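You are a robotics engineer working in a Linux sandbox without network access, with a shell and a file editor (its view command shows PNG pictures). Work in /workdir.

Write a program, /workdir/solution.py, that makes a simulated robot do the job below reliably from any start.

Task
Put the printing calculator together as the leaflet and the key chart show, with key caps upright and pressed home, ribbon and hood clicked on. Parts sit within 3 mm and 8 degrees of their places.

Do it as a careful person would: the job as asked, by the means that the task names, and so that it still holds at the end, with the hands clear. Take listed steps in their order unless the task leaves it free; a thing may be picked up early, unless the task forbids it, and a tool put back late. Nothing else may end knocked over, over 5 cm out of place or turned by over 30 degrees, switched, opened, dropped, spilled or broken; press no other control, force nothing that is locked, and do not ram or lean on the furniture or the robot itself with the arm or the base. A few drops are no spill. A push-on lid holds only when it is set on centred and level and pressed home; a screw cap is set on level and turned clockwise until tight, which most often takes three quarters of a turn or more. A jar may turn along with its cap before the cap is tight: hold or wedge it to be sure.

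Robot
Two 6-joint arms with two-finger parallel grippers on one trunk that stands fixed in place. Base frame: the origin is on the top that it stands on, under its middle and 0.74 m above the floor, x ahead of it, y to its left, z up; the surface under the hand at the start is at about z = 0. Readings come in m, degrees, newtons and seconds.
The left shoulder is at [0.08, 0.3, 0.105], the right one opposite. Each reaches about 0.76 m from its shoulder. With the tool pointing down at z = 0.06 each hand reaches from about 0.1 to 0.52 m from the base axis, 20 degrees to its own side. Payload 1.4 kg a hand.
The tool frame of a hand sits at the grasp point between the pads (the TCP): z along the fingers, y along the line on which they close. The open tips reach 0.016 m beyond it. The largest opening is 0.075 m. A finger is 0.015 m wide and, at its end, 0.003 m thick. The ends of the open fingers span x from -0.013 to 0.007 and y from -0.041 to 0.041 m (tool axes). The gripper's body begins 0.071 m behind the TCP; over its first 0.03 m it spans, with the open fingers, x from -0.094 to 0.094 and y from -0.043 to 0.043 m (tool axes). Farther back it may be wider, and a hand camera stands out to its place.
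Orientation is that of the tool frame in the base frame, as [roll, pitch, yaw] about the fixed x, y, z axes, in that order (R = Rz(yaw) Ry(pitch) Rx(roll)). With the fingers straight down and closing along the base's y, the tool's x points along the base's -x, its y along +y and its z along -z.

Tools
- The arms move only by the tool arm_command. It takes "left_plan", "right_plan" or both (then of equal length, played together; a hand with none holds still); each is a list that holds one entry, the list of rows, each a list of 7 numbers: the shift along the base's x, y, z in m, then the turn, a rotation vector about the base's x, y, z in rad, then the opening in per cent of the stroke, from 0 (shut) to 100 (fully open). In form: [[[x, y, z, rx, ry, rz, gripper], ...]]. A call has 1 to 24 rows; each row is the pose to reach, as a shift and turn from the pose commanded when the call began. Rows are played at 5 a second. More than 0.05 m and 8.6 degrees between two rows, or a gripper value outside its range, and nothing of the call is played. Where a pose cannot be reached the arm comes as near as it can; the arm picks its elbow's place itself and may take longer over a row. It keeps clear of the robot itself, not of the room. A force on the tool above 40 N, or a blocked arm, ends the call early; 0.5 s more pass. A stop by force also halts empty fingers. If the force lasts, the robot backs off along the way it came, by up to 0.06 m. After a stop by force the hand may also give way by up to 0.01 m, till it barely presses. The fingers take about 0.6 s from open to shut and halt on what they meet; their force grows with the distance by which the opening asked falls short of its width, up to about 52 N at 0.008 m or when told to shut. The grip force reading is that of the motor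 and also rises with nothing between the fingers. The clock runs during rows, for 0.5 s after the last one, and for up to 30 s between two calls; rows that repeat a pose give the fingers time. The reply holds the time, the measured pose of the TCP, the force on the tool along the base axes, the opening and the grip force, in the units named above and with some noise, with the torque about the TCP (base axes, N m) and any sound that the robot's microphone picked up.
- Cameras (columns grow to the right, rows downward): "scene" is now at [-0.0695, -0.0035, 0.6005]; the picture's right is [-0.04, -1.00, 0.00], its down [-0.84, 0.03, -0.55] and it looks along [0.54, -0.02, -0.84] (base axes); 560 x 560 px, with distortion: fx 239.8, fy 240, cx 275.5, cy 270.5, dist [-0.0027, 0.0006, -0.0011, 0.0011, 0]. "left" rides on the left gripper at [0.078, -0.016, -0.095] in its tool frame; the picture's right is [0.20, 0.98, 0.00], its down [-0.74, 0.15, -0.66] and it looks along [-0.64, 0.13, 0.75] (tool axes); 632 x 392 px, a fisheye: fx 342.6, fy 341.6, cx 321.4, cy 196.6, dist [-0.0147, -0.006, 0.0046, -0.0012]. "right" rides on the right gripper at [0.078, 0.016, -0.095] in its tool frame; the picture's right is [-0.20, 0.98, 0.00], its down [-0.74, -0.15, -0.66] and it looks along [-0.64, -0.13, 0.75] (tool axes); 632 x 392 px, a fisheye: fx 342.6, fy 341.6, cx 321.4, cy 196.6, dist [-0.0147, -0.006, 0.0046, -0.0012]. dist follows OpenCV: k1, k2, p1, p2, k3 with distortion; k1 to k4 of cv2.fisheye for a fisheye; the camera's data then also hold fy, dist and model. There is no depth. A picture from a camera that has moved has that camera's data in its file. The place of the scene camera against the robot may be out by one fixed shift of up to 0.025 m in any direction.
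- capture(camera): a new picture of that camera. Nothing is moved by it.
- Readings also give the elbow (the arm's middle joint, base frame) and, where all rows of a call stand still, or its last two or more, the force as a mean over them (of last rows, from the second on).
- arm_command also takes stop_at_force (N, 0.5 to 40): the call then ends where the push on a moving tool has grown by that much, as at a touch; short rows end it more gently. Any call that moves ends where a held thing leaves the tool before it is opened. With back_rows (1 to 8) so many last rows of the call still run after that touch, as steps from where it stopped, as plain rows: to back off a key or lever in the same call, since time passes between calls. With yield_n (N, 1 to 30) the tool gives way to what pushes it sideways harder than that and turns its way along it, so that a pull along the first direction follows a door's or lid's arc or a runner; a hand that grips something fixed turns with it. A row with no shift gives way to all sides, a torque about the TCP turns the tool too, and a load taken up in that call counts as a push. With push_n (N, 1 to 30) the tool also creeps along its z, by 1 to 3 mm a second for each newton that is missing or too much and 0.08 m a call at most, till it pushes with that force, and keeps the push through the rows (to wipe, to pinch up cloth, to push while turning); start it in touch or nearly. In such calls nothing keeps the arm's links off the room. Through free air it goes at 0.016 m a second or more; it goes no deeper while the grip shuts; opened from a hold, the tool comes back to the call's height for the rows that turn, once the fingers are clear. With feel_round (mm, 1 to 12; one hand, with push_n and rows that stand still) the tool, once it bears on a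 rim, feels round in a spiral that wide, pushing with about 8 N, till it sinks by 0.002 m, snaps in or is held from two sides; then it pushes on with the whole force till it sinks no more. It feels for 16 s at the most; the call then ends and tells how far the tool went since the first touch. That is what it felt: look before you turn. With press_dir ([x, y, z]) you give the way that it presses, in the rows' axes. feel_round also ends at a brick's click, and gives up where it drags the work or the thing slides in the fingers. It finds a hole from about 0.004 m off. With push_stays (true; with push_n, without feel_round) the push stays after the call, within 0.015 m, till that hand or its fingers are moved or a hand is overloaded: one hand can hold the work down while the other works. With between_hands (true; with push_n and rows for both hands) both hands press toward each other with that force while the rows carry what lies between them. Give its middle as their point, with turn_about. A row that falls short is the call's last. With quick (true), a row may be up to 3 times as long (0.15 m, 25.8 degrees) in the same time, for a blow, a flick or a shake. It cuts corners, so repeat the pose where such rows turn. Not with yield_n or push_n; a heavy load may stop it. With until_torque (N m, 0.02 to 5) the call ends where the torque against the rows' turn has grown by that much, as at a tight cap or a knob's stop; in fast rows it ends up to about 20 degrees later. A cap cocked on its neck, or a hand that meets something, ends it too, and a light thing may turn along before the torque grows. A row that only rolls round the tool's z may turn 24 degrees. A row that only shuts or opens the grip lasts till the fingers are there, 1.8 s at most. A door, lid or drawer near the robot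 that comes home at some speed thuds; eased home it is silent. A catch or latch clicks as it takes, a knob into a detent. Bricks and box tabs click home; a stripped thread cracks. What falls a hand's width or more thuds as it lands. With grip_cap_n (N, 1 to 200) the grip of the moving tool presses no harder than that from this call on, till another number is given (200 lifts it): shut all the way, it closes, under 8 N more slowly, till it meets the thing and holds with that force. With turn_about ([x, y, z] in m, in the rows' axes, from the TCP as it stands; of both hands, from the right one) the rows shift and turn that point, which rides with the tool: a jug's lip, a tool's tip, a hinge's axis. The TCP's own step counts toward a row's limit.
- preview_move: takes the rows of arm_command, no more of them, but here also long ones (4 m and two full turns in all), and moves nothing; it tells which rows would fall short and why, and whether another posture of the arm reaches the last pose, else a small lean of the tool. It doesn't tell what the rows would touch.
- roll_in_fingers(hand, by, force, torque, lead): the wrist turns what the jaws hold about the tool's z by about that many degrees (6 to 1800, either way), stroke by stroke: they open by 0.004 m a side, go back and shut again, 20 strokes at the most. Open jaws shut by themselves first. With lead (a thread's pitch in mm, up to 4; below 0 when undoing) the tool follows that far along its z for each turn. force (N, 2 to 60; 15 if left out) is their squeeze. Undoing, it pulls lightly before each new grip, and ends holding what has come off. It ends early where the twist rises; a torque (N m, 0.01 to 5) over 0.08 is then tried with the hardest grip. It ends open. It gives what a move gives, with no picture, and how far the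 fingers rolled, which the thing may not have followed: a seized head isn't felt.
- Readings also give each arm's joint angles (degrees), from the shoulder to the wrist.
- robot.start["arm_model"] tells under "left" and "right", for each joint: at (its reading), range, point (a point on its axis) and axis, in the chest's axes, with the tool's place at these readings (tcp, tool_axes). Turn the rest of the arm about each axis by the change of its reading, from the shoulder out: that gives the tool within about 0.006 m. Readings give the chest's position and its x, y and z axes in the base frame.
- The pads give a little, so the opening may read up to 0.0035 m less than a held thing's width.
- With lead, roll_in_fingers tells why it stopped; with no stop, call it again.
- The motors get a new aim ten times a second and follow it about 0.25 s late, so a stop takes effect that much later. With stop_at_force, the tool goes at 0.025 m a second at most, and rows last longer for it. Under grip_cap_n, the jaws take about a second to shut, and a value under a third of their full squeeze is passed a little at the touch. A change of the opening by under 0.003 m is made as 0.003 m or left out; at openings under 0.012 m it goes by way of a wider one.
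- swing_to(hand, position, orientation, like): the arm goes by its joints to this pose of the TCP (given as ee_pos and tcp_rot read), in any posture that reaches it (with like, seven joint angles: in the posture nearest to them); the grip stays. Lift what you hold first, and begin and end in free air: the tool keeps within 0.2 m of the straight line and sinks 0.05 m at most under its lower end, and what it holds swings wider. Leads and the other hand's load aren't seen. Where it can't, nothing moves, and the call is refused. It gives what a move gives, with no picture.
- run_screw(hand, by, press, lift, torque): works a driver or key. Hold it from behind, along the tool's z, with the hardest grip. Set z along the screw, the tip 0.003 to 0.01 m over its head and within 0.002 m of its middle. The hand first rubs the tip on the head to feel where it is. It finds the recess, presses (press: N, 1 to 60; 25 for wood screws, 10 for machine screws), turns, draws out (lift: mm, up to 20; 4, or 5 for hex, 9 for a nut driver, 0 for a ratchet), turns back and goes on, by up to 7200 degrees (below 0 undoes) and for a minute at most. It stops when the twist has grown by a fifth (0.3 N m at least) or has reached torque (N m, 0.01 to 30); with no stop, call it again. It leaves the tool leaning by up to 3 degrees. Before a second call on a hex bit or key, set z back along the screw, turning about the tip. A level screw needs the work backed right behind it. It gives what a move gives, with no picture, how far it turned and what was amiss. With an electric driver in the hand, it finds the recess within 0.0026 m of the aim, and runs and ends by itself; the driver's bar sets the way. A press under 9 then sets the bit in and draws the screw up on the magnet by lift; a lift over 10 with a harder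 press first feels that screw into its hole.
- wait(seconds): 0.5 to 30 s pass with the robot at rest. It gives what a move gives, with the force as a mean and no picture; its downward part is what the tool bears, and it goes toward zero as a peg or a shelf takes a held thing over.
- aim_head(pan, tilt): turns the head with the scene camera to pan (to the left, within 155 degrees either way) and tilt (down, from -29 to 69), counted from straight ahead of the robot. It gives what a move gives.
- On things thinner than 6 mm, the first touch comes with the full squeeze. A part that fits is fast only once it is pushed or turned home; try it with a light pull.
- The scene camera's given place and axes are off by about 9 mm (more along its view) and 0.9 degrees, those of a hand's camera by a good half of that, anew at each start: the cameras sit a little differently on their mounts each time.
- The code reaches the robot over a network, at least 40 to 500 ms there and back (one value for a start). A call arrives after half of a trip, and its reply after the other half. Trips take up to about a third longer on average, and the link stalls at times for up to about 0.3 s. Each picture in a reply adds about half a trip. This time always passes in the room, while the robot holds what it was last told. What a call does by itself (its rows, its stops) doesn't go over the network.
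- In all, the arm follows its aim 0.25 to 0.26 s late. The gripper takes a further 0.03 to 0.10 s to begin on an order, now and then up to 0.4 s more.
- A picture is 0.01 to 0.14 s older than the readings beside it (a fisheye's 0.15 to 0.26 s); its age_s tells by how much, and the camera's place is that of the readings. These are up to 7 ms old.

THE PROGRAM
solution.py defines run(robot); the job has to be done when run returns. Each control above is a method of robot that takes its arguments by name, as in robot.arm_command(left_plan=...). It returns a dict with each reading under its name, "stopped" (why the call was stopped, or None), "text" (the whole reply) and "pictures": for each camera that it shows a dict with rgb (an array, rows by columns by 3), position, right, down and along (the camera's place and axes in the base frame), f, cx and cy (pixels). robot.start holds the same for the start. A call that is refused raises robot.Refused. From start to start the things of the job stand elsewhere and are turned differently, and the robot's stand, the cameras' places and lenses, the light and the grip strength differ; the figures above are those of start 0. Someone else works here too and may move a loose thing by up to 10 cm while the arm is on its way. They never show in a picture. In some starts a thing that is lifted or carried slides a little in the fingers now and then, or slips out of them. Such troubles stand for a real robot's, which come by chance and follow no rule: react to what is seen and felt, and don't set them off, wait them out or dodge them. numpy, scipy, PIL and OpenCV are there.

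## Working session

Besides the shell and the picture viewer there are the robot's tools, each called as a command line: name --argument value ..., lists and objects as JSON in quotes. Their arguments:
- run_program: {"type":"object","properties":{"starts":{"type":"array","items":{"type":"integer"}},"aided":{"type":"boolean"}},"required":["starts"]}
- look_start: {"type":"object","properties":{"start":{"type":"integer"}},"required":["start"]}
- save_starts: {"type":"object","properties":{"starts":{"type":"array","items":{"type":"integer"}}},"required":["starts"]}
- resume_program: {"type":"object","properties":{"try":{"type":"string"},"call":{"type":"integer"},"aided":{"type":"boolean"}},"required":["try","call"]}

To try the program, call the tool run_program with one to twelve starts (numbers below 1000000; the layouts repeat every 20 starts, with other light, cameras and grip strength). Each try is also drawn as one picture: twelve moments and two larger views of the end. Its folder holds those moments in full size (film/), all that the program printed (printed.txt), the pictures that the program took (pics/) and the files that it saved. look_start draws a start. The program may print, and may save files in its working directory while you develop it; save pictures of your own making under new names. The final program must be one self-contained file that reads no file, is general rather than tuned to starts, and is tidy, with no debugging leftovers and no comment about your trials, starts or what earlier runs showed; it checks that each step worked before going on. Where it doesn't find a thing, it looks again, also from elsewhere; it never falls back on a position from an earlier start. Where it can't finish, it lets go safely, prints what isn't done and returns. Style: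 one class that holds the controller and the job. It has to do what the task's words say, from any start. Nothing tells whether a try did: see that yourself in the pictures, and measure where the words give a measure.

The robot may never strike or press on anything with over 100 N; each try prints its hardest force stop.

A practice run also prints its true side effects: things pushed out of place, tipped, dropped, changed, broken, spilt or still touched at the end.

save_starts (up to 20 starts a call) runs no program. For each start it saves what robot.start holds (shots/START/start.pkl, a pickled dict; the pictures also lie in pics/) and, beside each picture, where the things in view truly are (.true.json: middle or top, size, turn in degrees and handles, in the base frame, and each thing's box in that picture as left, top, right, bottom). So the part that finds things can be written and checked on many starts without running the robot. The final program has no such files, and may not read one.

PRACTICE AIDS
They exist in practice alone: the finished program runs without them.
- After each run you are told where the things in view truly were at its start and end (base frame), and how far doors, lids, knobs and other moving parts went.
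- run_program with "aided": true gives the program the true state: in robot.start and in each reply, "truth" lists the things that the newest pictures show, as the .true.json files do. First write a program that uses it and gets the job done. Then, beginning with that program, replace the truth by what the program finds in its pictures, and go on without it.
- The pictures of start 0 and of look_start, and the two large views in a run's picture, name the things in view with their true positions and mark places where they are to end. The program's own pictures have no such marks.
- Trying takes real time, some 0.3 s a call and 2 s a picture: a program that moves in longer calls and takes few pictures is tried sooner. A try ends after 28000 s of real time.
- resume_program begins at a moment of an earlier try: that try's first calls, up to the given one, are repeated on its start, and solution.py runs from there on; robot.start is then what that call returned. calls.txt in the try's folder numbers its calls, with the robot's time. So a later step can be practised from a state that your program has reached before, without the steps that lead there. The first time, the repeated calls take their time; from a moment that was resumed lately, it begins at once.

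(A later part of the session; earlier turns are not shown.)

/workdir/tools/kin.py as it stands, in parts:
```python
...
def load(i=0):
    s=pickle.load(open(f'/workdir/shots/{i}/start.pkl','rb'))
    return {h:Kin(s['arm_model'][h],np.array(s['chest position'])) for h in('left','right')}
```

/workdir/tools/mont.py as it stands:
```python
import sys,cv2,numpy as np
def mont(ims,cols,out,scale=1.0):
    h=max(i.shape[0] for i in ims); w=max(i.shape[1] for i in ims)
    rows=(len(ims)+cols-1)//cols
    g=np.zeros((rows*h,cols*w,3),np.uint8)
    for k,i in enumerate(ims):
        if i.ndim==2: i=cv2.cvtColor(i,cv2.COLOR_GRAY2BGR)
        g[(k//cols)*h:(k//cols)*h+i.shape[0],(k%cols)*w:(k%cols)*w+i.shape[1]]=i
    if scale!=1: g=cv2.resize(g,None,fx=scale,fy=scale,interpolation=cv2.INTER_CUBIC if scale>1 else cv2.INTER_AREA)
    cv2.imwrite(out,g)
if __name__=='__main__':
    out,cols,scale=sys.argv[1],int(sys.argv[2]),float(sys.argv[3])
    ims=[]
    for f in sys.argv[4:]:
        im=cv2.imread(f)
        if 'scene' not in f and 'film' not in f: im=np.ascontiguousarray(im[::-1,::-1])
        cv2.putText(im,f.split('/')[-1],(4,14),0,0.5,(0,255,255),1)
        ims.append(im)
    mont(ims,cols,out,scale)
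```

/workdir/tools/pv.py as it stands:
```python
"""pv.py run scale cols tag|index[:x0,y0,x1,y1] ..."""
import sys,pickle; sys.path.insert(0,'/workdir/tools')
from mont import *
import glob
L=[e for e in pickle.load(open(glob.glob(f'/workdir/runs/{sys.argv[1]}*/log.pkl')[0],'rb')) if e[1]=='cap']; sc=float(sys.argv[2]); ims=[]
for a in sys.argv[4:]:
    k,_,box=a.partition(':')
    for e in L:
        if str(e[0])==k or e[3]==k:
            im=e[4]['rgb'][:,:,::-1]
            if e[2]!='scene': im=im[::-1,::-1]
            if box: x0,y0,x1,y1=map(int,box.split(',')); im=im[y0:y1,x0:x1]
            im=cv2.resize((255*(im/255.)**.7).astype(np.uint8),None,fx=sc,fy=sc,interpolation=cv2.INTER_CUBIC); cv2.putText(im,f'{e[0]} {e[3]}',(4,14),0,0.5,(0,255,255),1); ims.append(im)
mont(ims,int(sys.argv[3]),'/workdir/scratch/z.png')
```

```bash
cd /workdir && tail -c +5400 runs/009_start0/printed.txt | cut -c1-200 | head -230
```

```text
 0.  0. 97.]
  at grasp [-0.38 -1.39 13.9 ] [-179.79    0.24   89.66] [0.2 1.2 7.3]
  closed 16.5 52.0
  expected in hand [ 3.29  0.   12.87] [-179.37    2.31   89.4 ]
  seen in hand [ 2.17  0.24 12.27] [178.37   1.07  89.74] 1.0 16.2
first off [ 1.36 -2.62  2.09 -0.82 -0.53 -0.35] inhand [ 1.96  0.16 12.57] [177.61   1.59  89.82] 0.68 0.9 [ 0.3 -0.3  0.4]
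again off [-0.97  0.09 -1.86 -0.56 -0.18  0.23] inhand [ 1.64  0.26 12.79] [176.89   1.7   89.47] 0.68 1.0 [-0.5 -0.1  0.6]
again off [-0.35 -0.07 -1.26 -0.42  0.34 -0.08] inhand [ 1.47  0.29 13.  ] [176.62   1.47  89.54] 0.7 1.0 [ 0.7 -0.4  0.3]
down off [-0.42  1.39  5.14 -0.53 -0.18 -0.06] inhand [ 1.5   0.26 13.04] [176.85   1.62  89.53] 0.68 1.0 [ 0.98 -1.09  6.32]
pushed off [ 0.38  1.98  5.06 -0.86 -1.71 -0.13] inhand [ 1.51  0.27 13.03] [177.     1.65  89.34] 0.68 1.0 [ 1.44 -2.51 12.99]
pushed off [ 1.3   2.54  5.   -1.41 -3.63 -0.19] inhand [ 1.51  0.36 13.03] [177.1    1.61  89.13] 0.65 1.0 [-0.67 -1.97 21.52]
pushed off [ 1.48  2.66  4.89 -1.7  -4.74 -0.07] inhand [ 1.5   0.43 13.03] [177.08   1.79  89.04] 0.64 1.0 [-2.63 -0.86 27.44]
eased off [ 1.49  2.41  5.42 -0.09 -2.22  0.16] inhand [ 1.52  0.37 13.  ] [176.97   1.71  88.98] 0.67 0.98 [-2.5   2.21  1.38]
seen [ 1.13 -0.92  2.07  1.39  1.19  0.94] 0.21
{'name': 'seven key cap', 'centre': [0.338, 0.065, 0.053], 'size': [0.017, 0.017, 0.013], 'yaw': -132.0, 'tilt': 90, 'foot_top_z': [0.044, 0.061]}
===== 8 right 1 10 13
  see 8 0.65 [ -92.53 -230.84   10.5 ] [ 0.   -0.   -3.81] truth [ -95.  -230.    10.5] [ 0.  0. -3.]
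  see 8 0.6 [ -93.2  -230.92   10.5 ] [ 0.  -0.  -5.1] truth [ -95.  -230.    10.5] [ 0.  0. -3.]
  at grasp [ 0.37 -0.42 10.67] [-179.77   10.31  -89.9 ] [1.4 0.1 1. ]
  closed 16.5 52.0
  expected in hand [ 0.77  0.   10.82] [169.69  -0.12 -90.39]
  seen in hand [ 1.44 -0.32 10.63] [169.98   0.79 -90.97] 0.723404255319149 16.5
first off [ 1.73  1.5  -1.44 -0.45  1.32  0.04] inhand [ 1.47 -0.12 10.28] [170.1   -0.18 -90.86] 0.72 0.55 [1.2 1.5 0.6]
again off [-2.74  2.06 -1.03  0.29  0.15  0.17] inhand [ 1.56 -0.03 10.26] [170.09  -0.26 -90.73] 0.69 0.65 [0.9 0.4 0.7]
again off [-1.23 -0.75 -3.63 -0.31 -0.58 -0.34] inhand [ 1.57 -0.12 10.24] [170.08   0.54 -90.9 ] 0.69 0.69 [0.5 0.7 0.3]
again off [-0.74  0.25  1.44  0.11 -0.19  0.29] inhand [ 1.69 -0.04 10.15] [169.98   0.45 -91.16] 0.71 0.67 [0.2 1.2 0. ]
again off [-0.26  0.21  1.18 -0.17  0.18  0.09] inhand [1.78 0.01 9.97] [169.94   0.12 -91.05] 0.71 0.65 [0.2 0.4 1.3]
down off [ 0.01  1.64  0.26 -0.31  0.5  -0.1 ] inhand [1.64 0.05 9.91] [170.01  -0.28 -90.82] 0.7 0.6 [0.18 0.48 3.19]
   # 205 None ['heard: snap']
pushed off [ 0.24  1.46 -1.12  1.45 -1.24 -0.36] inhand [ 1.63  0.12 10.11] [170.16   0.12 -90.53] 0.68 0.65 [ 0.4   0.58 10.83]
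eased off [ 0.19  1.6  -1.2   0.91 -0.93 -0.41] inhand [ 1.51  0.07 10.21] [170.5    0.57 -90.23] 0.71 0.66 [-1.36 -1.62  1.11]
seen [ 0.15  1.26 -1.25  1.04 -2.2  -2.42] 0.93
{'name': 'eight key cap', 'centre': [0.338, 0.021, 0.058], 'size': [0.017, 0.017, 0.013], 'yaw': -90.0, 'tilt': 0, 'foot_top_z': [0.051, 0.064]}
===== 9 left 0 10 13
  see 9 0.76 [ -8.57 303.62  10.5 ] [  0.     0.   -85.07] truth [ -6.  304.   10.5] [  0.   0. -86.]
  see 9 0.65 [ -8.74 304.24  10.5 ] [  0.    0.  -83.2] truth [ -6.  304.   10.5] [  0.   0. -86.]
  at grasp [ 0.65 -0.21 11.52] [-179.79   10.12  179.88] [0.4 0.1 0.8]
  closed 16.2 52.1
  expected in hand [ 1.7   0.   10.69] [-179.97  -10.22  179.88]
  seen in hand [ 0.53 -0.07 12.21] [179.38  -7.91 179.85] 0.8163265306122449 16.2
first off [-0.76  0.71 -3.06  0.62 -1.61  0.25] inhand [ 0.07  0.06 12.71] [179.74  -6.27 179.56] 0.69 0.96 [ 1.6 -1.4  0.8]
again off [ 0.59  1.01  1.17 -0.06 -0.18  0.49] inhand [ 0.11  0.05 12.65] [179.61  -6.23 179.43] 0.72 0.98 [ 1.7 -0.9  1.3]
again off [ 0.25  0.65 -0.32  0.08 -0.14  0.2 ] inhand [-0.05  0.1  12.83] [179.52  -6.12 179.32] 0.72 0.98 [ 0.5 -0.1  0.2]
again off [ 0.39 -0.28  1.   -0.07 -0.19 -0.  ] inhand [-0.24  0.22 13.07] [179.67  -6.08 179.28] 0.7 0.98 [ 0.3 -1.3  1.1]
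down off [ 0.91  2.5   5.42 -0.23 -0.58  0.27] inhand [-0.39  0.31 13.27] [-179.97   -6.18  179.03] 0.71 0.94 [ 2.25 -1.71  5.59]
   # 241 None ['heard: snap']
pushed off [ 1.98  0.3  -0.92 -2.27 -2.09  0.26] inhand [-0.34  0.27 13.05] [179.5   -5.9  179.02] 0.71 0.92 [ 1.4  -1.13 11.17]
eased off [ 2.19  0.37 -1.12 -1.64 -2.16  0.28] inhand [-0.5   0.35 13.24] [-179.85   -5.77  179.12] 0.7 0.9 [-2.7   2.63  1.06]
seen [ 1.78  0.21 -1.95  0.27 -2.98  0.33] 0.94
{'name': 'nine key cap', 'centre': [0.338, -0.01, 0.058], 'size': [0.017, 0.017, 0.013], 'yaw': -90.0, 'tilt': 0, 'foot_top_z': [0.051, 0.064]}
===== - left -1 20 23
  see - 0.71 [-68.95 306.43  10.5 ] [-0.   -0.   99.07] truth [-66.  304.   10.5] [ 0.  0. 98.]
  see - 0.59 [-67.8  305.73  10.5 ] [-0.   -0.   97.72] truth [-66.  304.   10.5] [ 0.  0. 98.]
  at grasp [ 0.21  1.93 11.34] [179.84  19.95  89.97] [ 0.7 -0.8  0. ]
  closed 16.2 52.2
  expected in hand [ 2.01  0.   11.29] [-160.05    0.08   90.16]
  seen in hand [ 2.11  0.27 10.94] [-160.75    1.3    90.11] 0.74 16.2
first off [-0.18  1.38 -1.21  0.88  0.68 -0.08] inhand [ 1.71 -0.07 11.21] [-160.49    0.87   90.04] 0.61 0.73 [ 1.  -1.2  0. ]
again off [-0.67 -2.18 -0.25 -2.58 -0.24 -0.68] inhand [ 1.95 -0.06 11.41] [-163.11    1.22   90.39] 0.59 0.82 [ 0.6 -0.7 -0.1]
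again off [-0.19 -0.93  0.43 -1.15  0.24 -0.41] inhand [ 1.39 -0.03 11.85] [-163.57    0.78   90.48] 0.6 0.92 [ 0.9 -0.5  1.1]
again off [-0.98 -1.16 -2.85 -0.62  0.65 -0.4 ] inhand [ 0.9   0.1  12.44] [-164.11    0.44   90.63] 0.61 0.96 [-1.4  0.8 -0.4]
again off [ 0.81 -0.05 -2.23 -0.74  0.36  0.06] inhand [ 0.69  0.13 12.71] [-164.49    0.25   90.61] 0.64 0.98 [ 1.7 -0.4  0.9]
down off [ 3.62 -1.03  5.6  -1.94 -0.25  0.11] inhand [ 0.51  0.16 12.93] [-164.69    0.05   90.51] 0.61 0.96 [ 1.23 -1.74  4.25]
pushed off [ 5.13 -3.52  5.15 -4.08 -1.86  0.3 ] inhand [ 0.29  0.25 13.12] [-164.89    0.23   90.47] 0.63 0.94 [ 0.38 -0.21 11.83]
pushed off [ 6.82 -5.41  5.34 -5.98 -3.51  0.67] inhand [ 0.19  0.49 13.22] [-164.91    0.68   90.29] 0.65 0.88 [-1.65  3.15 20.44]
pushed off [ 9.03 -9.49  5.28 -6.97 -4.33  1.46] inhand [-0.06  0.58 13.37] [-164.1     0.66   90.07] 0.6 0.88 [-3.95  5.47 27.01]
eased off [ 11.84 -13.11  -0.58  -4.39  -3.83   1.29] inhand [-0.3   0.6  13.68] [-163.77    1.4    89.71] 0.6 0.85 [-2.61  1.9   2.83]
   # 292 None ['heard: pop']
   # 293 None ['heard: snap']
seen [ 2.73 -6.91 -5.84 -4.25 -8.93 -3.15] 0.44
{'name': 'minus key cap', 'centre': [0.351, -0.052, 0.056], 'size': [0.017, 0.017, 0.013], 'yaw': -91.0, 'tilt': 24, 'foot_top_z': [0.046, 0.065]}
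===== 4 left 0 0 13
  see 4 0.75 [-65.32 244.37  10.5 ] [  0.   -0.  -84.8] truth [-66.  244.   10.5] [  0.   0. -87.]
  see 4 0.62 [-65.68 244.14  10.5 ] [  0.    -0.   -85.56] truth [-66.  244.   10.5] [  0.   0. -87.]
  at grasp [ 0.76  0.33 10.44] [-179.83   -0.21 -179.78] [ 0.2 -0.5  1.5]
  closed 16.2 51.8
  expected in hand [ 0.23  0.   10.2 ] [-179.74    0.1  -179.38]
  seen in hand [-0.07  0.4  10.1 ] [-179.71    2.14 -179.57] 0.8979591836734694 16.2
first off [ 1.38  0.01  1.24  0.28 -0.06  0.57] inhand [0.16 0.49 9.64] [-179.82    2.11 -179.68] 0.74 0.98 [ 0.8 -0.4  0.7]
again off [-2.61 -1.29 -1.87 -0.51  0.66 -0.12] inhand [0.23 0.48 9.58] [ 180.      2.04 -179.77] 0.75 1.0 [-0.4  0.4  0.4]
again off [-0.6  -0.58 -0.69 -0.18 -0.13 -0.21] inhand [0.27 0.48 9.51] [ 179.91    2.06 -179.8 ] 0.77 1.0 [-0.3 -0.4  0.4]
again off [-0.04 -1.03  2.01 -0.29  0.01  0.04] inhand [0.39 0.43 9.39] [ 179.85    1.97 -179.69] 0.76 1.0 [0.6 0.  1. ]
again off [-0.19  0.52  0.32  0.32  0.07  0.24] inhand [0.38 0.45 9.39] [-179.87    1.98 -179.77] 0.77 1.0 [-2.5  1.8 -0.4]
down off [-1.81  0.24  5.07  0.01 -0.32  0.45] inhand [0.33 0.44 9.41] [-179.87    1.9   179.99] 0.72 0.98 [ 1.73 -0.71  6.23]
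pushed off [-2.15 -0.62  4.86 -0.9  -0.53  0.49] inhand [0.34 0.43 9.42] [-179.87    1.87 -179.97] 0.74 1.0 [ 2.14 -0.64 13.3 ]
pushed off [-2.5  -1.04  4.96 -2.65 -0.93  0.67] inhand [0.43 0.3  9.33] [ 179.88    1.64 -179.97] 0.73 1.0 [ 1.57  0.98 21.72]
pushed off [-2.31 -1.02  4.9  -3.85 -1.01  0.65] inhand [0.43 0.26 9.31] [ 179.71    1.57 -179.84] 0.72 1.0 [ 0.74  2.93 27.9 ]
eased off [-2.14 -0.92  5.3  -1.68  0.08  0.19] inhand [0.39 0.35 9.36] [ 179.73    1.84 -179.78] 0.74 0.98 [-1.61  1.48  0.59]
seen [ 2.1  -2.54 -0.22  2.46  0.12  0.29] 0.14
{'name': 'four key cap', 'centre': [0.293, 0.05, 0.047], 'size': [0.017, 0.017, 0.013], 'yaw': -101.0, 'tilt': 90, 'foot_top_z': [0.038, 0.055]}
===== 5 left 0 0 11
  see 5 0.76 [ 55.16 306.05  10.5 ] [ 0.   -0.   -6.19] truth [ 54.  304.   10.5] [ 0.  0. -7.]
  see 5 0.78 [ 54.98 308.33  10.5 ] [ 0.   -0.   -6.12] truth [ 54.  304.   10.5] [ 0.  0. -7.]
  at grasp [1.18 0.4  9.75] [-179.93    0.12 -179.8 ] [ 0.8 -1.3  2.4]
  closed 16.2 51.5
  expected in hand [0.72 0.   9.65] [-179.93   -0.12 -179.7 ]
  seen in hand [0.46 0.28 9.19] [ 179.94    2.62 -179.85] 1.0 16.2
first off [ 0.26  0.55 -0.35  0.03 -0.4   0.31] inhand [0.41 0.42 9.15] [-179.88    2.76  179.97] 0.68 1.0 [ 1.4 -0.5  0.4]
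again off [-1.14 -1.22  1.88 -0.32  0.23  0.33] inhand [0.56 0.34 8.98] [-179.98    2.82  179.96] 0.69 1.0 [ 1.5 -0.2 -0.6]
again off [-1.25 -1.4  -0.03 -0.12  0.24 -0.27] inhand [0.5  0.38 9.07] [-179.93    2.79  179.95] 0.7 1.0 [ 0.8 -0.7  0.1]
again off [-0.53 -0.28  0.21  0.01  0.02 -0.1 ] inhand [0.44 0.42 9.12] [-179.96    2.82  179.86] 0.69 1.0 [-0.4 -0.6 -0.2]
down off [ 0.03  3.24  4.83 -0.6  -0.21 -0.06] inhand [0.48 0.32 9.07] [179.82   2.69 179.87] 0.68 1.0 [ 1.39 -0.92  6.09]
   # 364 stopped in row 6 (left hand): it sank and bears again, or is held from two sides; the commanded pose is now the measured one ['the left tool went since the first touch: [0.0005, -0.0025, -0.0
felt off [ 1.1   0.32  0.13 -2.18 -1.8   0.54] inhand [0.3  0.32 9.26] [-179.82    2.47  179.82] 0.65 0.98 [1.05 0.12 8.74]
eased off [ 0.92  0.17  7.44 -1.9  -1.71  0.61] inhand [0.48 0.32 9.09] [-179.63    2.4   179.68] 0.7 1.0 [-0.61  1.01 -0.81]
seen [ 1.25  0.08 -0.95 -2.14 -1.77 -1.68] 0.96
{'name': 'five key cap', 'centre': [0.307, 0.021, 0.053], 'size': [0.017, 0.017, 0.013], 'yaw': -91.0, 'tilt': 0, 'foot_top_z': [0.046, 0.059]}
===== 6 right 0 0 10
  see 6 0.76 [ -94.9  -292.28   10.5 ] [-0.   -0.   -0.64] truth [ -95.  -290.    10.5] [0. 0. 0.]
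  see 6 0.7 [ -97.01 -293.16   10.5 ] [-0.   -0.   -2.53] truth [ -95.  -290.    10.5] [0. 0. 0.]
  at grasp [0.71 0.09 9.38] [-179.65    0.13  179.84] [ 0.  -0.1 -0.5]
  closed 16.2 52.2
  expected in hand [1.45 0.   8.84] [-179.75    0.18  179.74]
  seen in hand [0.14 0.28 8.35] [-179.63    2.52  179.96] 0.8695652173913043 16.2
first off [ 1.25  0.72  0.92 -0.12 -0.27  0.06] inhand [0.18 0.26 8.2 ] [-179.63    3.04  179.7 ] 0.74 0.91 [-0.4  0.3 -0.1]
again off [-1.88  0.71 -0.5  -0.02  0.34  0.42] inhand [0.17 0.22 8.24] [-179.51    3.11  179.58] 0.73 0.98 [ 0.6 -0.6 -0.1]
again off [-1.32 -0.02 -2.12 -0.06  0.29 -0.04] inhand [0.21 0.29 8.19] [-179.41    3.06  179.49] 0.75 0.95 [ 0.3  0.4 -0.6]
again off [-0.72  0.55 -0.48  0.06 -0.01  0.25] inhand [0.2  0.25 8.2 ] [-179.41    3.09  179.52] 0.76 0.98 [0.9 0.4 0.3]
again off [-0.47 -0.77 -0.85 -0.05  0.06  0.13] inhand [0.15 0.22 8.27] [-179.35    3.12  179.42] 0.74 1.0 [0.4 0.9 0. ]
down off [ 2.74  2.57  5.2   0.6  -0.15  0.07] inhand [0.09 0.25 8.36] [-179.22    3.03  179.46] 0.73 0.95 [2.27 1.75 5.42]
   # 401 None ['the right tool went since the first touch: [0.0001, -0.001, 0.0001]']
felt off [ 2.81  2.73  5.29  5.84 -0.34 -0.31] inhand [0.02 0.35 8.47] [-179.25    3.01  179.48] 0.7 0.91 [0.   0.04 9.03]
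eased off [ 2.56 -5.74  5.43  3.31 -0.64 -0.25] inhand [0.03 0.35 8.49] [-179.1     2.84  179.45] 0.73 0.98 [-1.61 -1.2   0.51]
seen [ -0.77   2.68  -0.92   0.25 -10.78   0.58] 0.51
{'name': 'six key cap', 'centre': [0.306, -0.022, 0.047], 'size': [0.017, 0.017, 0.013], 'yaw': -93.0, 'tilt': 90, 'foot_top_z': [0.038, 0.055]}
===== + left -1 10 14
  see + 0.66 [ 55.6  243.87  10.5 ] [-0.    0.    0.61] truth [ 54.  244.   10.5] [0. 0. 1.]
  see + 0.68 [ 55.18 244.01  10.5 ] [-0.    0.    1.55] truth [ 54.  244.   10.5] [0. 0. 1.]
  at grasp [-0.4   0.77 11.95] [-179.94    9.99   90.13] [ 3.8 -0.8  2.6]
  closed 16.2 51.9
  expected in hand [ 1.4   0.   11.45] [-170.01    0.2    90.32]
  seen in hand [ 1.32  0.32 10.64] [-172.14   -0.02   90.41] 0.9166666666666666 16.2
first off [-0.16  0.89 -1.55 -0.61 -0.59  0.77] inhand [ 1.27  0.43 10.53] [-173.01    0.75   89.87] 0.63 0.98 [ 0.6 -0.5  0.4]
again off [-0.24  0.03 -0.12  0.21 -0.28  0.9 ] inhand [ 1.29  0.51 10.55] [-173.15    1.47   89.02] 0.6 0.96 [1.7 0.3 0.2]
down off [ 0.19 -0.58  4.2  -0.54 -1.07  1.4 ] inhand [ 1.18  0.56 10.55] [-173.35    1.82   88.62] 0.63 0.94 [ 1.56 -2.14  4.  ]
   # 435 stopped in row 6 (left hand): it sank and bears again, or is held from two sides; the commanded pose is now the measured one ['the left tool went since the first touch: [-0.0004, -0.0023, -0.
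felt off [ 0.07 -3.37 -2.14 -3.27 -2.88  1.45] inhand [ 1.14  0.45 10.29] [-173.74    2.16   88.65] 0.64 0.87 [ 0.73 -1.11  7.61]
eased off [-0.01 -3.16 -1.95 -2.88 -2.27  1.42] inhand [ 1.34  0.38 10.08] [-173.79    1.81   88.62] 0.62 0.79 [-0.44  1.66 -4.03]
   no calc 0.494949494949495 196
seen [-0.38 -2.42 -1.67 -1.71 -0.43  0.67] 0.81
{'name': 'plus key cap', 'centre': [0.307, -0.05, 0.052], 'size': [0.017, 0.017, 0.013], 'yaw': -90.0, 'tilt': 0, 'foot_top_z': [0.045, 0.058]}
===== 1 left 0 0 17
  see 1 0.72 [ -3.98 247.17  10.5 ] [ 0.   -0.    0.09] truth [ -6.  244.   10.5] [ 0.  0. -1.]
  see 1 0.7 [ -4.24 247.85  10.5 ] [ 0.   -0.    0.54] truth [ -6.  244.   10.5] [ 0.  0. -1.]
  at grasp [ 1.46 -0.25 10.84] [179.77  -0.17 179.95] [-0.1  0.3  0.8]
  closed 16.2 52.2
  expected in hand [ 1.64  0.   10.44] [-179.93   -0.03 -179.94]
  seen in hand [1.81 0.45 9.8 ] [-179.88    2.49 -179.32] 0.9782608695652174 16.2
first off [ 0.76 -1.76  0.8   0.62 -0.16  0.02] inhand [1.92 0.47 9.53] [-179.31    2.84 -179.19] 0.58 0.96 [-0.8 -0.7  0.3]
again off [-4.27  0.29  1.21  0.22  0.93  0.42] inhand [2.01 0.47 9.41] [-179.04    2.98 -179.43] 0.6 1.0 [-0.7 -0.9  1.6]
again off [-2.39  0.49  1.89  0.04  0.62  0.17] inhand [2.07 0.45 9.37] [-178.95    2.89 -179.55] 0.58 1.0 [-0.9 -1.2  1.6]
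again off [ 3.77  0.23  4.37  0.13 -0.77 -0.31] inhand [2.2  0.33 9.24] [-179.2     2.58 -179.41] 0.63 1.0 [1.6 0.  6.7]
again off [-1.77 -2.26  1.6  -0.55  0.41  0.28] inhand [2.13 0.38 9.32] [-179.06    2.71 -179.52] 0.57 1.0 [ 1.8 -1.7  6.5]
down off [-8.15 -3.26  6.06 -1.12  1.26  0.3 ] inhand [2.09 0.39 9.35] [-178.95    2.88 -179.68] 0.6 1.0 [ 0.31 -1.35  9.56]
   # 472 stopped in row 7 (left hand): the force on the tool changed by as much as was asked; the commanded pose now lies on the row's line, as far along as the tool got ["stopped in row 7 (left hand)
stopped off [-12.88  -1.05   8.38  -1.8    1.75   0.61] inhand [2.11 0.39 9.34] [-178.93    2.87 -179.78] 0.6 1.0 [0.8 0.3 0.3]
eased off [-10.89  -2.52   7.8   -2.17   1.38   0.63] inhand [2.12 0.41 9.31] [-178.85    2.87 -179.86] 0.58 1.0 [0.8 0.3 0.3]
seen [-1.15  1.79  0.26 -3.85  3.09 -1.88] 0.21
{'name': 'one key cap', 'centre': [0.238, 0.048, 0.035], 'size': [0.017, 0.017, 0.013], 'yaw': 12.0, 'tilt': 90, 'foot_top_z': [0.026, 0.043]}
===== 2 right 0 0 11
  see 2 0.78 [ -93.49 -170.03   10.5 ] [-0.   -0.   95.55] truth [ -95.  -170.    10.5] [ 0.  0. 96.]
  see 2 0.82 [ -93.75 -170.65   10.5 ] [-0.   -0.   95.23] truth [ -95.  -170.    10.5] [ 0.  0. 96.]
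  at grasp [ 0.33 -0.05  9.97] [ 179.96   -0.09 -179.91] [-0.2  1.3  0.1]
  closed 16.2 52.0
  expected in hand [0.42 0.   9.35] [-179.93    0.09  179.98]
  seen in hand [ 0.11 -0.04  9.43] [179.57   0.18 179.88] 0.5686274509803921 16.2
first off [ 1.25 -0.51  1.58 -0.61 -1.21 -0.13] inhand [-0.01  0.05  9.6 ] [179.08   1.7  179.89] 0.6 0.94 [ 0.4 -0.6  0.5]
again off [-2.1   1.68 -1.25 -0.78 -0.15 -0.22] inhand [-0.05 -0.01  9.53] [178.69   2.24 179.98] 0.62 0.98 [1.1 1.3 0.8]
again off [-1.09  0.34 -0.33 -0.46  0.14 -0.29] inhand [-0.07 -0.01  9.58] [ 178.48    2.28 -179.87] 0.64 0.98 [-0.2  0.7  0.8]
again off [-1.36  0.06 -0.65 -0.28  0.19 -0.25] inhand [-0.11 -0.02  9.65] [ 178.34    2.24 -179.62] 0.64 1.0 [ 0.4  0.8 -0.3]
again off [ 0.31 -0.34 -0.25 -0.27  0.54  0.07] inhand [-0.15  0.    9.82] [ 178.08    1.84 -179.72] 0.63 1.0 [-0.1 -1.   1.4]
down off [-3.29 -0.3   4.68  0.09  0.13 -0.13] inhand [-0.28 -0.03  9.92] [ 178.08    2.   -179.58] 0.62 0.96 [2.04 1.83 6.54]
   # 506 None ['the right tool went since the first touch: [0.0, -0.0015, -0.0004]']
felt off [-2.92 -0.97  4.08  4.35 -0.75 -1.  ] inhand [-0.44 -0.03 10.19] [ 178.2     1.81 -179.41] 0.56 0.92 [ 0.4  -0.74  9.11]
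eased off [-5.98 -4.23  4.36  2.87 -0.64 -0.83] inhand [-0.41 -0.01 10.2 ] [ 178.3     1.65 -179.37] 0.56 0.92 [-0.82 -1.7   1.04]
seen [-0.53 -0.57  1.29 -4.15  6.7   7.02] 0.4
{'name': 'two key cap', 'centre': [0.257, 0.017, 0.041], 'size': [0.017, 0.017, 0.013], 'yaw': -79.0, 'tilt': 86, 'foot_top_z': [0.032, 0.05]}
===== 3 left 0 0 12
  see 3 0.67 [ 55.21 186.37  10.5 ] [ 0.   -0.   -2.55] truth [ 54.  184.   10.5] [ 0.  0. -4.]
  see 3 0.68 [ 54.87 187.91  10.5 ] [ 0.   -0.   -3.57] truth [ 54.  184.   10.5] [ 0.  0. -4.]
  at grasp [-0.04  1.01 10.08] [-179.91   -0.   -179.5 ] [ 1.6 -0.8 -0.8]
  closed 16.2 51.8
  expected in hand [0.26 0.   9.81] [ 179.89   -0.09 -179.7 ]
  seen in hand [-0.44  0.11  9.29] [-179.96    2.81  179.66] 0.9591836734693877 16.2
first off [ 2.03 -0.19  0.72 -0.21  0.05 -0.11] inhand [-0.6   0.25  9.44] [-179.77    2.92  179.92] 0.52 0.96 [ 1.3 -0.4  0.8]
   no calc 0.4949928469241774 346
again off [-1.7  -0.79 -0.3   0.08  0.07  0.31] inhand [-0.7   0.26  9.57] [-179.76    2.78  179.93] 0.49 1.0 [-0.1 -0.5 -0.5]
again off [ 0.72 -0.29  1.23 -0.26 -0.01  0.1 ] inhand [-0.73  0.28  9.58] [-179.79    3.01  179.82] 0.51 1.0 [0.2 0.3 0.5]
   no calc 0.4901129943502825 347
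again off [-0.84 -0.38  0.   -0.36  0.02 -0.03] inhand [-0.65  0.23  9.49] [179.9    2.93 179.95] 0.49 1.0 [-0.6  0.   0.8]
   no calc 0.4978843441466855 353
again off [-0.15  0.45  0.16  0.05 -0.07  0.12] inhand [-0.77  0.29  9.64] [ 179.91    2.94 -179.97] 0.5 0.98 [ 0.4 -0.4  1.1]
   no calc 0.5 354
down off [ 1.41  1.55  4.28 -0.2  -0.13  0.1 ] inhand [-0.78  0.26  9.64] [-179.97    2.75 -180.  ] 0.5 1.0 [ 1.68 -1.15  5.76]
   # 543 stopped in row 8 (left hand): the force on the tool changed by as much as was asked; the commanded pose now lies on the row's line, as far along as the tool got ['heard: snap', "stopped in ro
stopped off [ 1.5   0.38 -1.75 -1.3  -0.11  0.21] inhand [-0.88  0.2   9.73] [179.85   2.75 179.91] 0.5 1.0 [0.7 2.  0.1]
eased off [ 1.48  0.37 -1.73 -1.31 -0.09  0.19] inhand [-0.86  0.2   9.72] [179.84   2.72 179.93] 0.51 1.0 [0.7 2.  0.1]
seen [ 1.2   0.6  -2.34 -0.26 -1.41 -0.39] 1.0
{'name': 'three key cap', 'centre': [0.276, -0.01, 0.046], 'size': [0.017, 0.017, 0.013], 'yaw': -90.0, 'tilt': 0, 'foot_top_z': [0.039, 0.052]}
===== T left -1 10 19
  see T 0.82 [-65.12 182.73  10.5 ] [-0.   0.  -5.6] truth [-66.  184.   10.5] [ 0.  0. -6.]
  see T 0.72 [-65.68 182.43  10.5 ] [-0.    0.   -4.68] truth [-66.  184.   10.5] [ 0.  0. -6.]
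  at grasp [-0.6   0.97 12.76] [179.94   9.88  90.25] [-1.3  0.4  4.6]
  closed 16.2 51.9
  expected in hand [ 1.2  0.  12.5] [-169.91    0.13   90.53]
  seen in hand [ 1.82  0.59 11.89] [-172.4    -1.5    90.36] 0.9347826086956522 16.2
first off [ 1.38 -1.22 -3.4   0.78 -1.6   1.03] inhand [ 1.54  0.68 12.03] [-172.05   -0.25   90.06] 0.52 0.89 [ 0.1 -1.6 -0.1]
   no calc 0.5 142
again off [-0.59  0.76  1.57 -0.2  -0.1   0.37] inhand [ 1.51  0.63 12.12] [-172.11    0.21   89.44] 0.5 0.83 [ 0.9 -0.7  1. ]
   no calc 0.5138888888888888 148
again off [-0.03  1.56  2.12 -0.25 -0.4   0.69] inhand [ 1.58  0.73 12.01] [-172.24    0.56   89.12] 0.51 0.88 [ 0.8 -0.4  1.2]
again off [ 0.23  0.28 -1.93  0.39 -0.14  0.04] inhand [ 1.61  0.65 12.02] [-172.01    0.33   89.19] 0.53 0.77 [ 0.3 -0.2  0.6]
   no calc 0.5036764705882353 137
down off [ 0.   -0.25  3.6  -0.09 -0.04 -0.29] inhand [ 1.53  0.57 12.05] [-171.92    0.25   89.26] 0.5 0.81 [ 1.23 -1.53  5.95]
   no calc 0.49034749034749037 127
pushed off [ 0.86 -1.87  2.76 -2.1  -0.95 -0.33] inhand [ 1.49  0.56 12.02] [-172.14    0.07   89.3 ] 0.49 0.75 [ 0.72 -1.13 12.07]
   # 581 None ['heard: snap']
   no calc 0.45390070921985815 128
pushed off [ 0.81 -4.85 -5.35 -3.02 -1.72  0.13] inhand [ 0.83  0.84 11.65] [-171.62    0.44   89.  ] 0.45 0.76 [-1.04  1.09 20.31]
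   no calc 0.48627450980392156 124
eased off [ 0.93 -4.52 -3.43 -2.   -1.56  0.28] inhand [ 0.76  0.88 11.69] [-172.09    1.33   89.21] 0.49 0.66 [-1.3   2.44  1.35]
   no calc 0.4507936507936508 142
seen [ 0.28 -3.86 -2.4  -2.31 -0.81 -0.92] 0.96
{'name': 'total key cap', 'centre': [0.276, -0.05, 0.046], 'size': [0.017, 0.017, 0.013], 'yaw': -91.0, 'tilt': 0, 'foot_top_z': [0.039, 0.052]}
===== 0 left 0 0 18
  see 0 0.78 [-122.48  245.8    10.5 ] [ 0.   -0.   -8.58] truth [-124.   244.    10.5] [ 0.  0. -8.]
  see 0 0.6 [-122.23  247.79   10.5 ] [ 0.   -0.01 -8.67] truth [-124.   244.    10.5] [ 0.  0. -8.]
  at grasp [ 0.35 -0.29 11.5 ] [179.84  -0.09 179.89] [-0.6  0.4  2.4]
  closed 49.2 52.2
  expected in hand [ 0.3   0.   11.58] [-179.96    0.1   179.99]
```

```bash
cd /workdir && python tools/pv.py 009 1 3 held && python - <<'E'
import pickle
L=pickle.load(open('runs/009_start0/log.pkl','rb'))
print([(e[0],e[3]) for e in L if e[1]=='cap'])
E
```

```text
[(5, 'calib'), (7, 'calib'), (9, 'calib'), (14, 'calib'), (16, 'calib'), (19, 'calib'), (22, ''), (27, ''), (29, 'see'), (31, 'see'), (37, 'held'), (42, 'first'), (44, 'again'), (46, 'again'), (48, 'down'), (50, 'pushed'), (52, 'pushed'), (58, 'eased'), (61, 'after'), (62, ''), (67, ''), (69, 'see'), (71, 'see'), (77, 'held'), (81, 'first'), (83, 'again'), (85, 'again'), (87, 'again'), (89, 'again'), (91, 'down'), (93, 'pushed'), (95, 'pushed'), (100, 'eased'), (103, 'after'), (104, ''), (108, ''), (110, 'see'), (113, 'see'), (117, 'held'), (121, 'first'), (123, 'again'), (125, 'again'), (127, 'again'), (129, 'down'), (130, 'eased'), (133, 'after'), (134, ''), (140, ''), (142, 'see'), (144, 'see'), (150, 'held'), (154, 'first'), (156, 'again'), (158, 'again'), (160, 'down'), (162, 'pushed'), (164, 'pushed'), (166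, 'pushed'), (172, 'eased'), (175, 'after'), (176, ''), (181, ''), (183, 'see'), (185, 'see'), (189, 'held'), (194, 'first'), (196, 'again'), (198, 'again'), (200, 'again'), (202, 'again'), (204, 'down'), (206, 'pushed'), (211, 'eased'), (214, 'after'), (215, ''), (220, ''), (222, 'see'), (224, 'see'), (228, 'held'), (232, 'first'), (234, 'again'), (236, 'again'), (238, 'again'), (240, 'down'), (242, 'pushed'), (245, 'eased'), (248, 'after'), (249, ''), (253, ''), (255, 'see'), (259, 'see'), (265, 'held'), (269, 'first'), (271, 'again'), (273, 'again'), (275, 'again'), (277, 'again'), (279, 'down'), (281, 'pushed'), (283, 'pushed'), (285, 'pushed'), (291, 'eased'), (294, 'after'), (295, ''), (299, ''), (301, 'see'), (303, 'see'), (307, 'held'), (311, 'first'), (313, 'again'), (315, 'again'), (317, 'again'), (319, 'again'), (321, 'down'), (323, 'pushed'), (325, 'pushed'), (327, 'pushed'), (333, 'eased'), (336, 'after'), (337, ''), (341, ''), (343, 'see'), (346, 'see'), (351, 'held'), (355, 'first'), (357, 'again'), (359, 'again'), (361, 'again'), (363, 'down'), (365, 'felt'), (367, 'eased'), (370, 'after'), (371, ''), (376, ''), (378, 'see'), (380, 'see'), (386, 'held'), (390, 'first'), (392, 'again'), (394, 'again'), (396, 'again'), (398, 'again'), (400, 'down'), (402, 'felt'), (406, 'eased'), (409, 'after'), (410, ''), (416, ''), (418, 'see'), (421, 'see'), (426, 'held'), (430, 'first'), (432, 'again'), (434, 'down'), (436, 'felt'), (438, 'eased'), (441, 'after'), (442, ''), (447, ''), (449, 'see'), (452, 'see'), (456, 'held'), (461, 'first'), (463, 'again'), (465, 'again'), (467, 'again'), (469, 'again'), (471, 'down'), (473, 'stopped'), (474, 'eased'), (477, 'after'), (478, ''), (483, ''), (485, 'see'), (487, 'see'), (491, 'held'), (495, 'first'), (497, 'again'), (499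, 'again'), (501, 'again'), (503, 'again'), (505, 'down'), (507, 'felt'), (510, 'eased'), (513, 'after'), (514, ''), (519, ''), (521, 'see'), (524, 'see'), (528, 'held'), (532, 'first'), (534, 'again'), (536, 'again'), (538, 'again'), (540, 'again'), (542, 'down'), (544, 'stopped'), (545, 'eased'), (548, 'after'), (549, ''), (555, ''), (557, 'see'), (559, 'see'), (565, 'held'), (570, 'first'), (572, 'again'), (574, 'again'), (576, 'again'), (578, 'down'), (580, 'pushed'), (582, 'pushed'), (588, 'eased'), (591, 'after'), (592, ''), (596, ''), (598, 'see'), (600, 'see'), (604, 'held'), (611, 'first'), (613, 'again'), (615, 'again'), (617, 'again'), (619, 'again'), (621, 'down'), (623, 'pushed'), (625, 'pushed'), (627, 'pushed'), (633, 'eased'), (636, 'after'), (638, 'end'), (641, 'calib'), (643, 'calib'), (646, 'calib'), (651, 'calib'), (653, 'calib'), (656, 'calib')]
```

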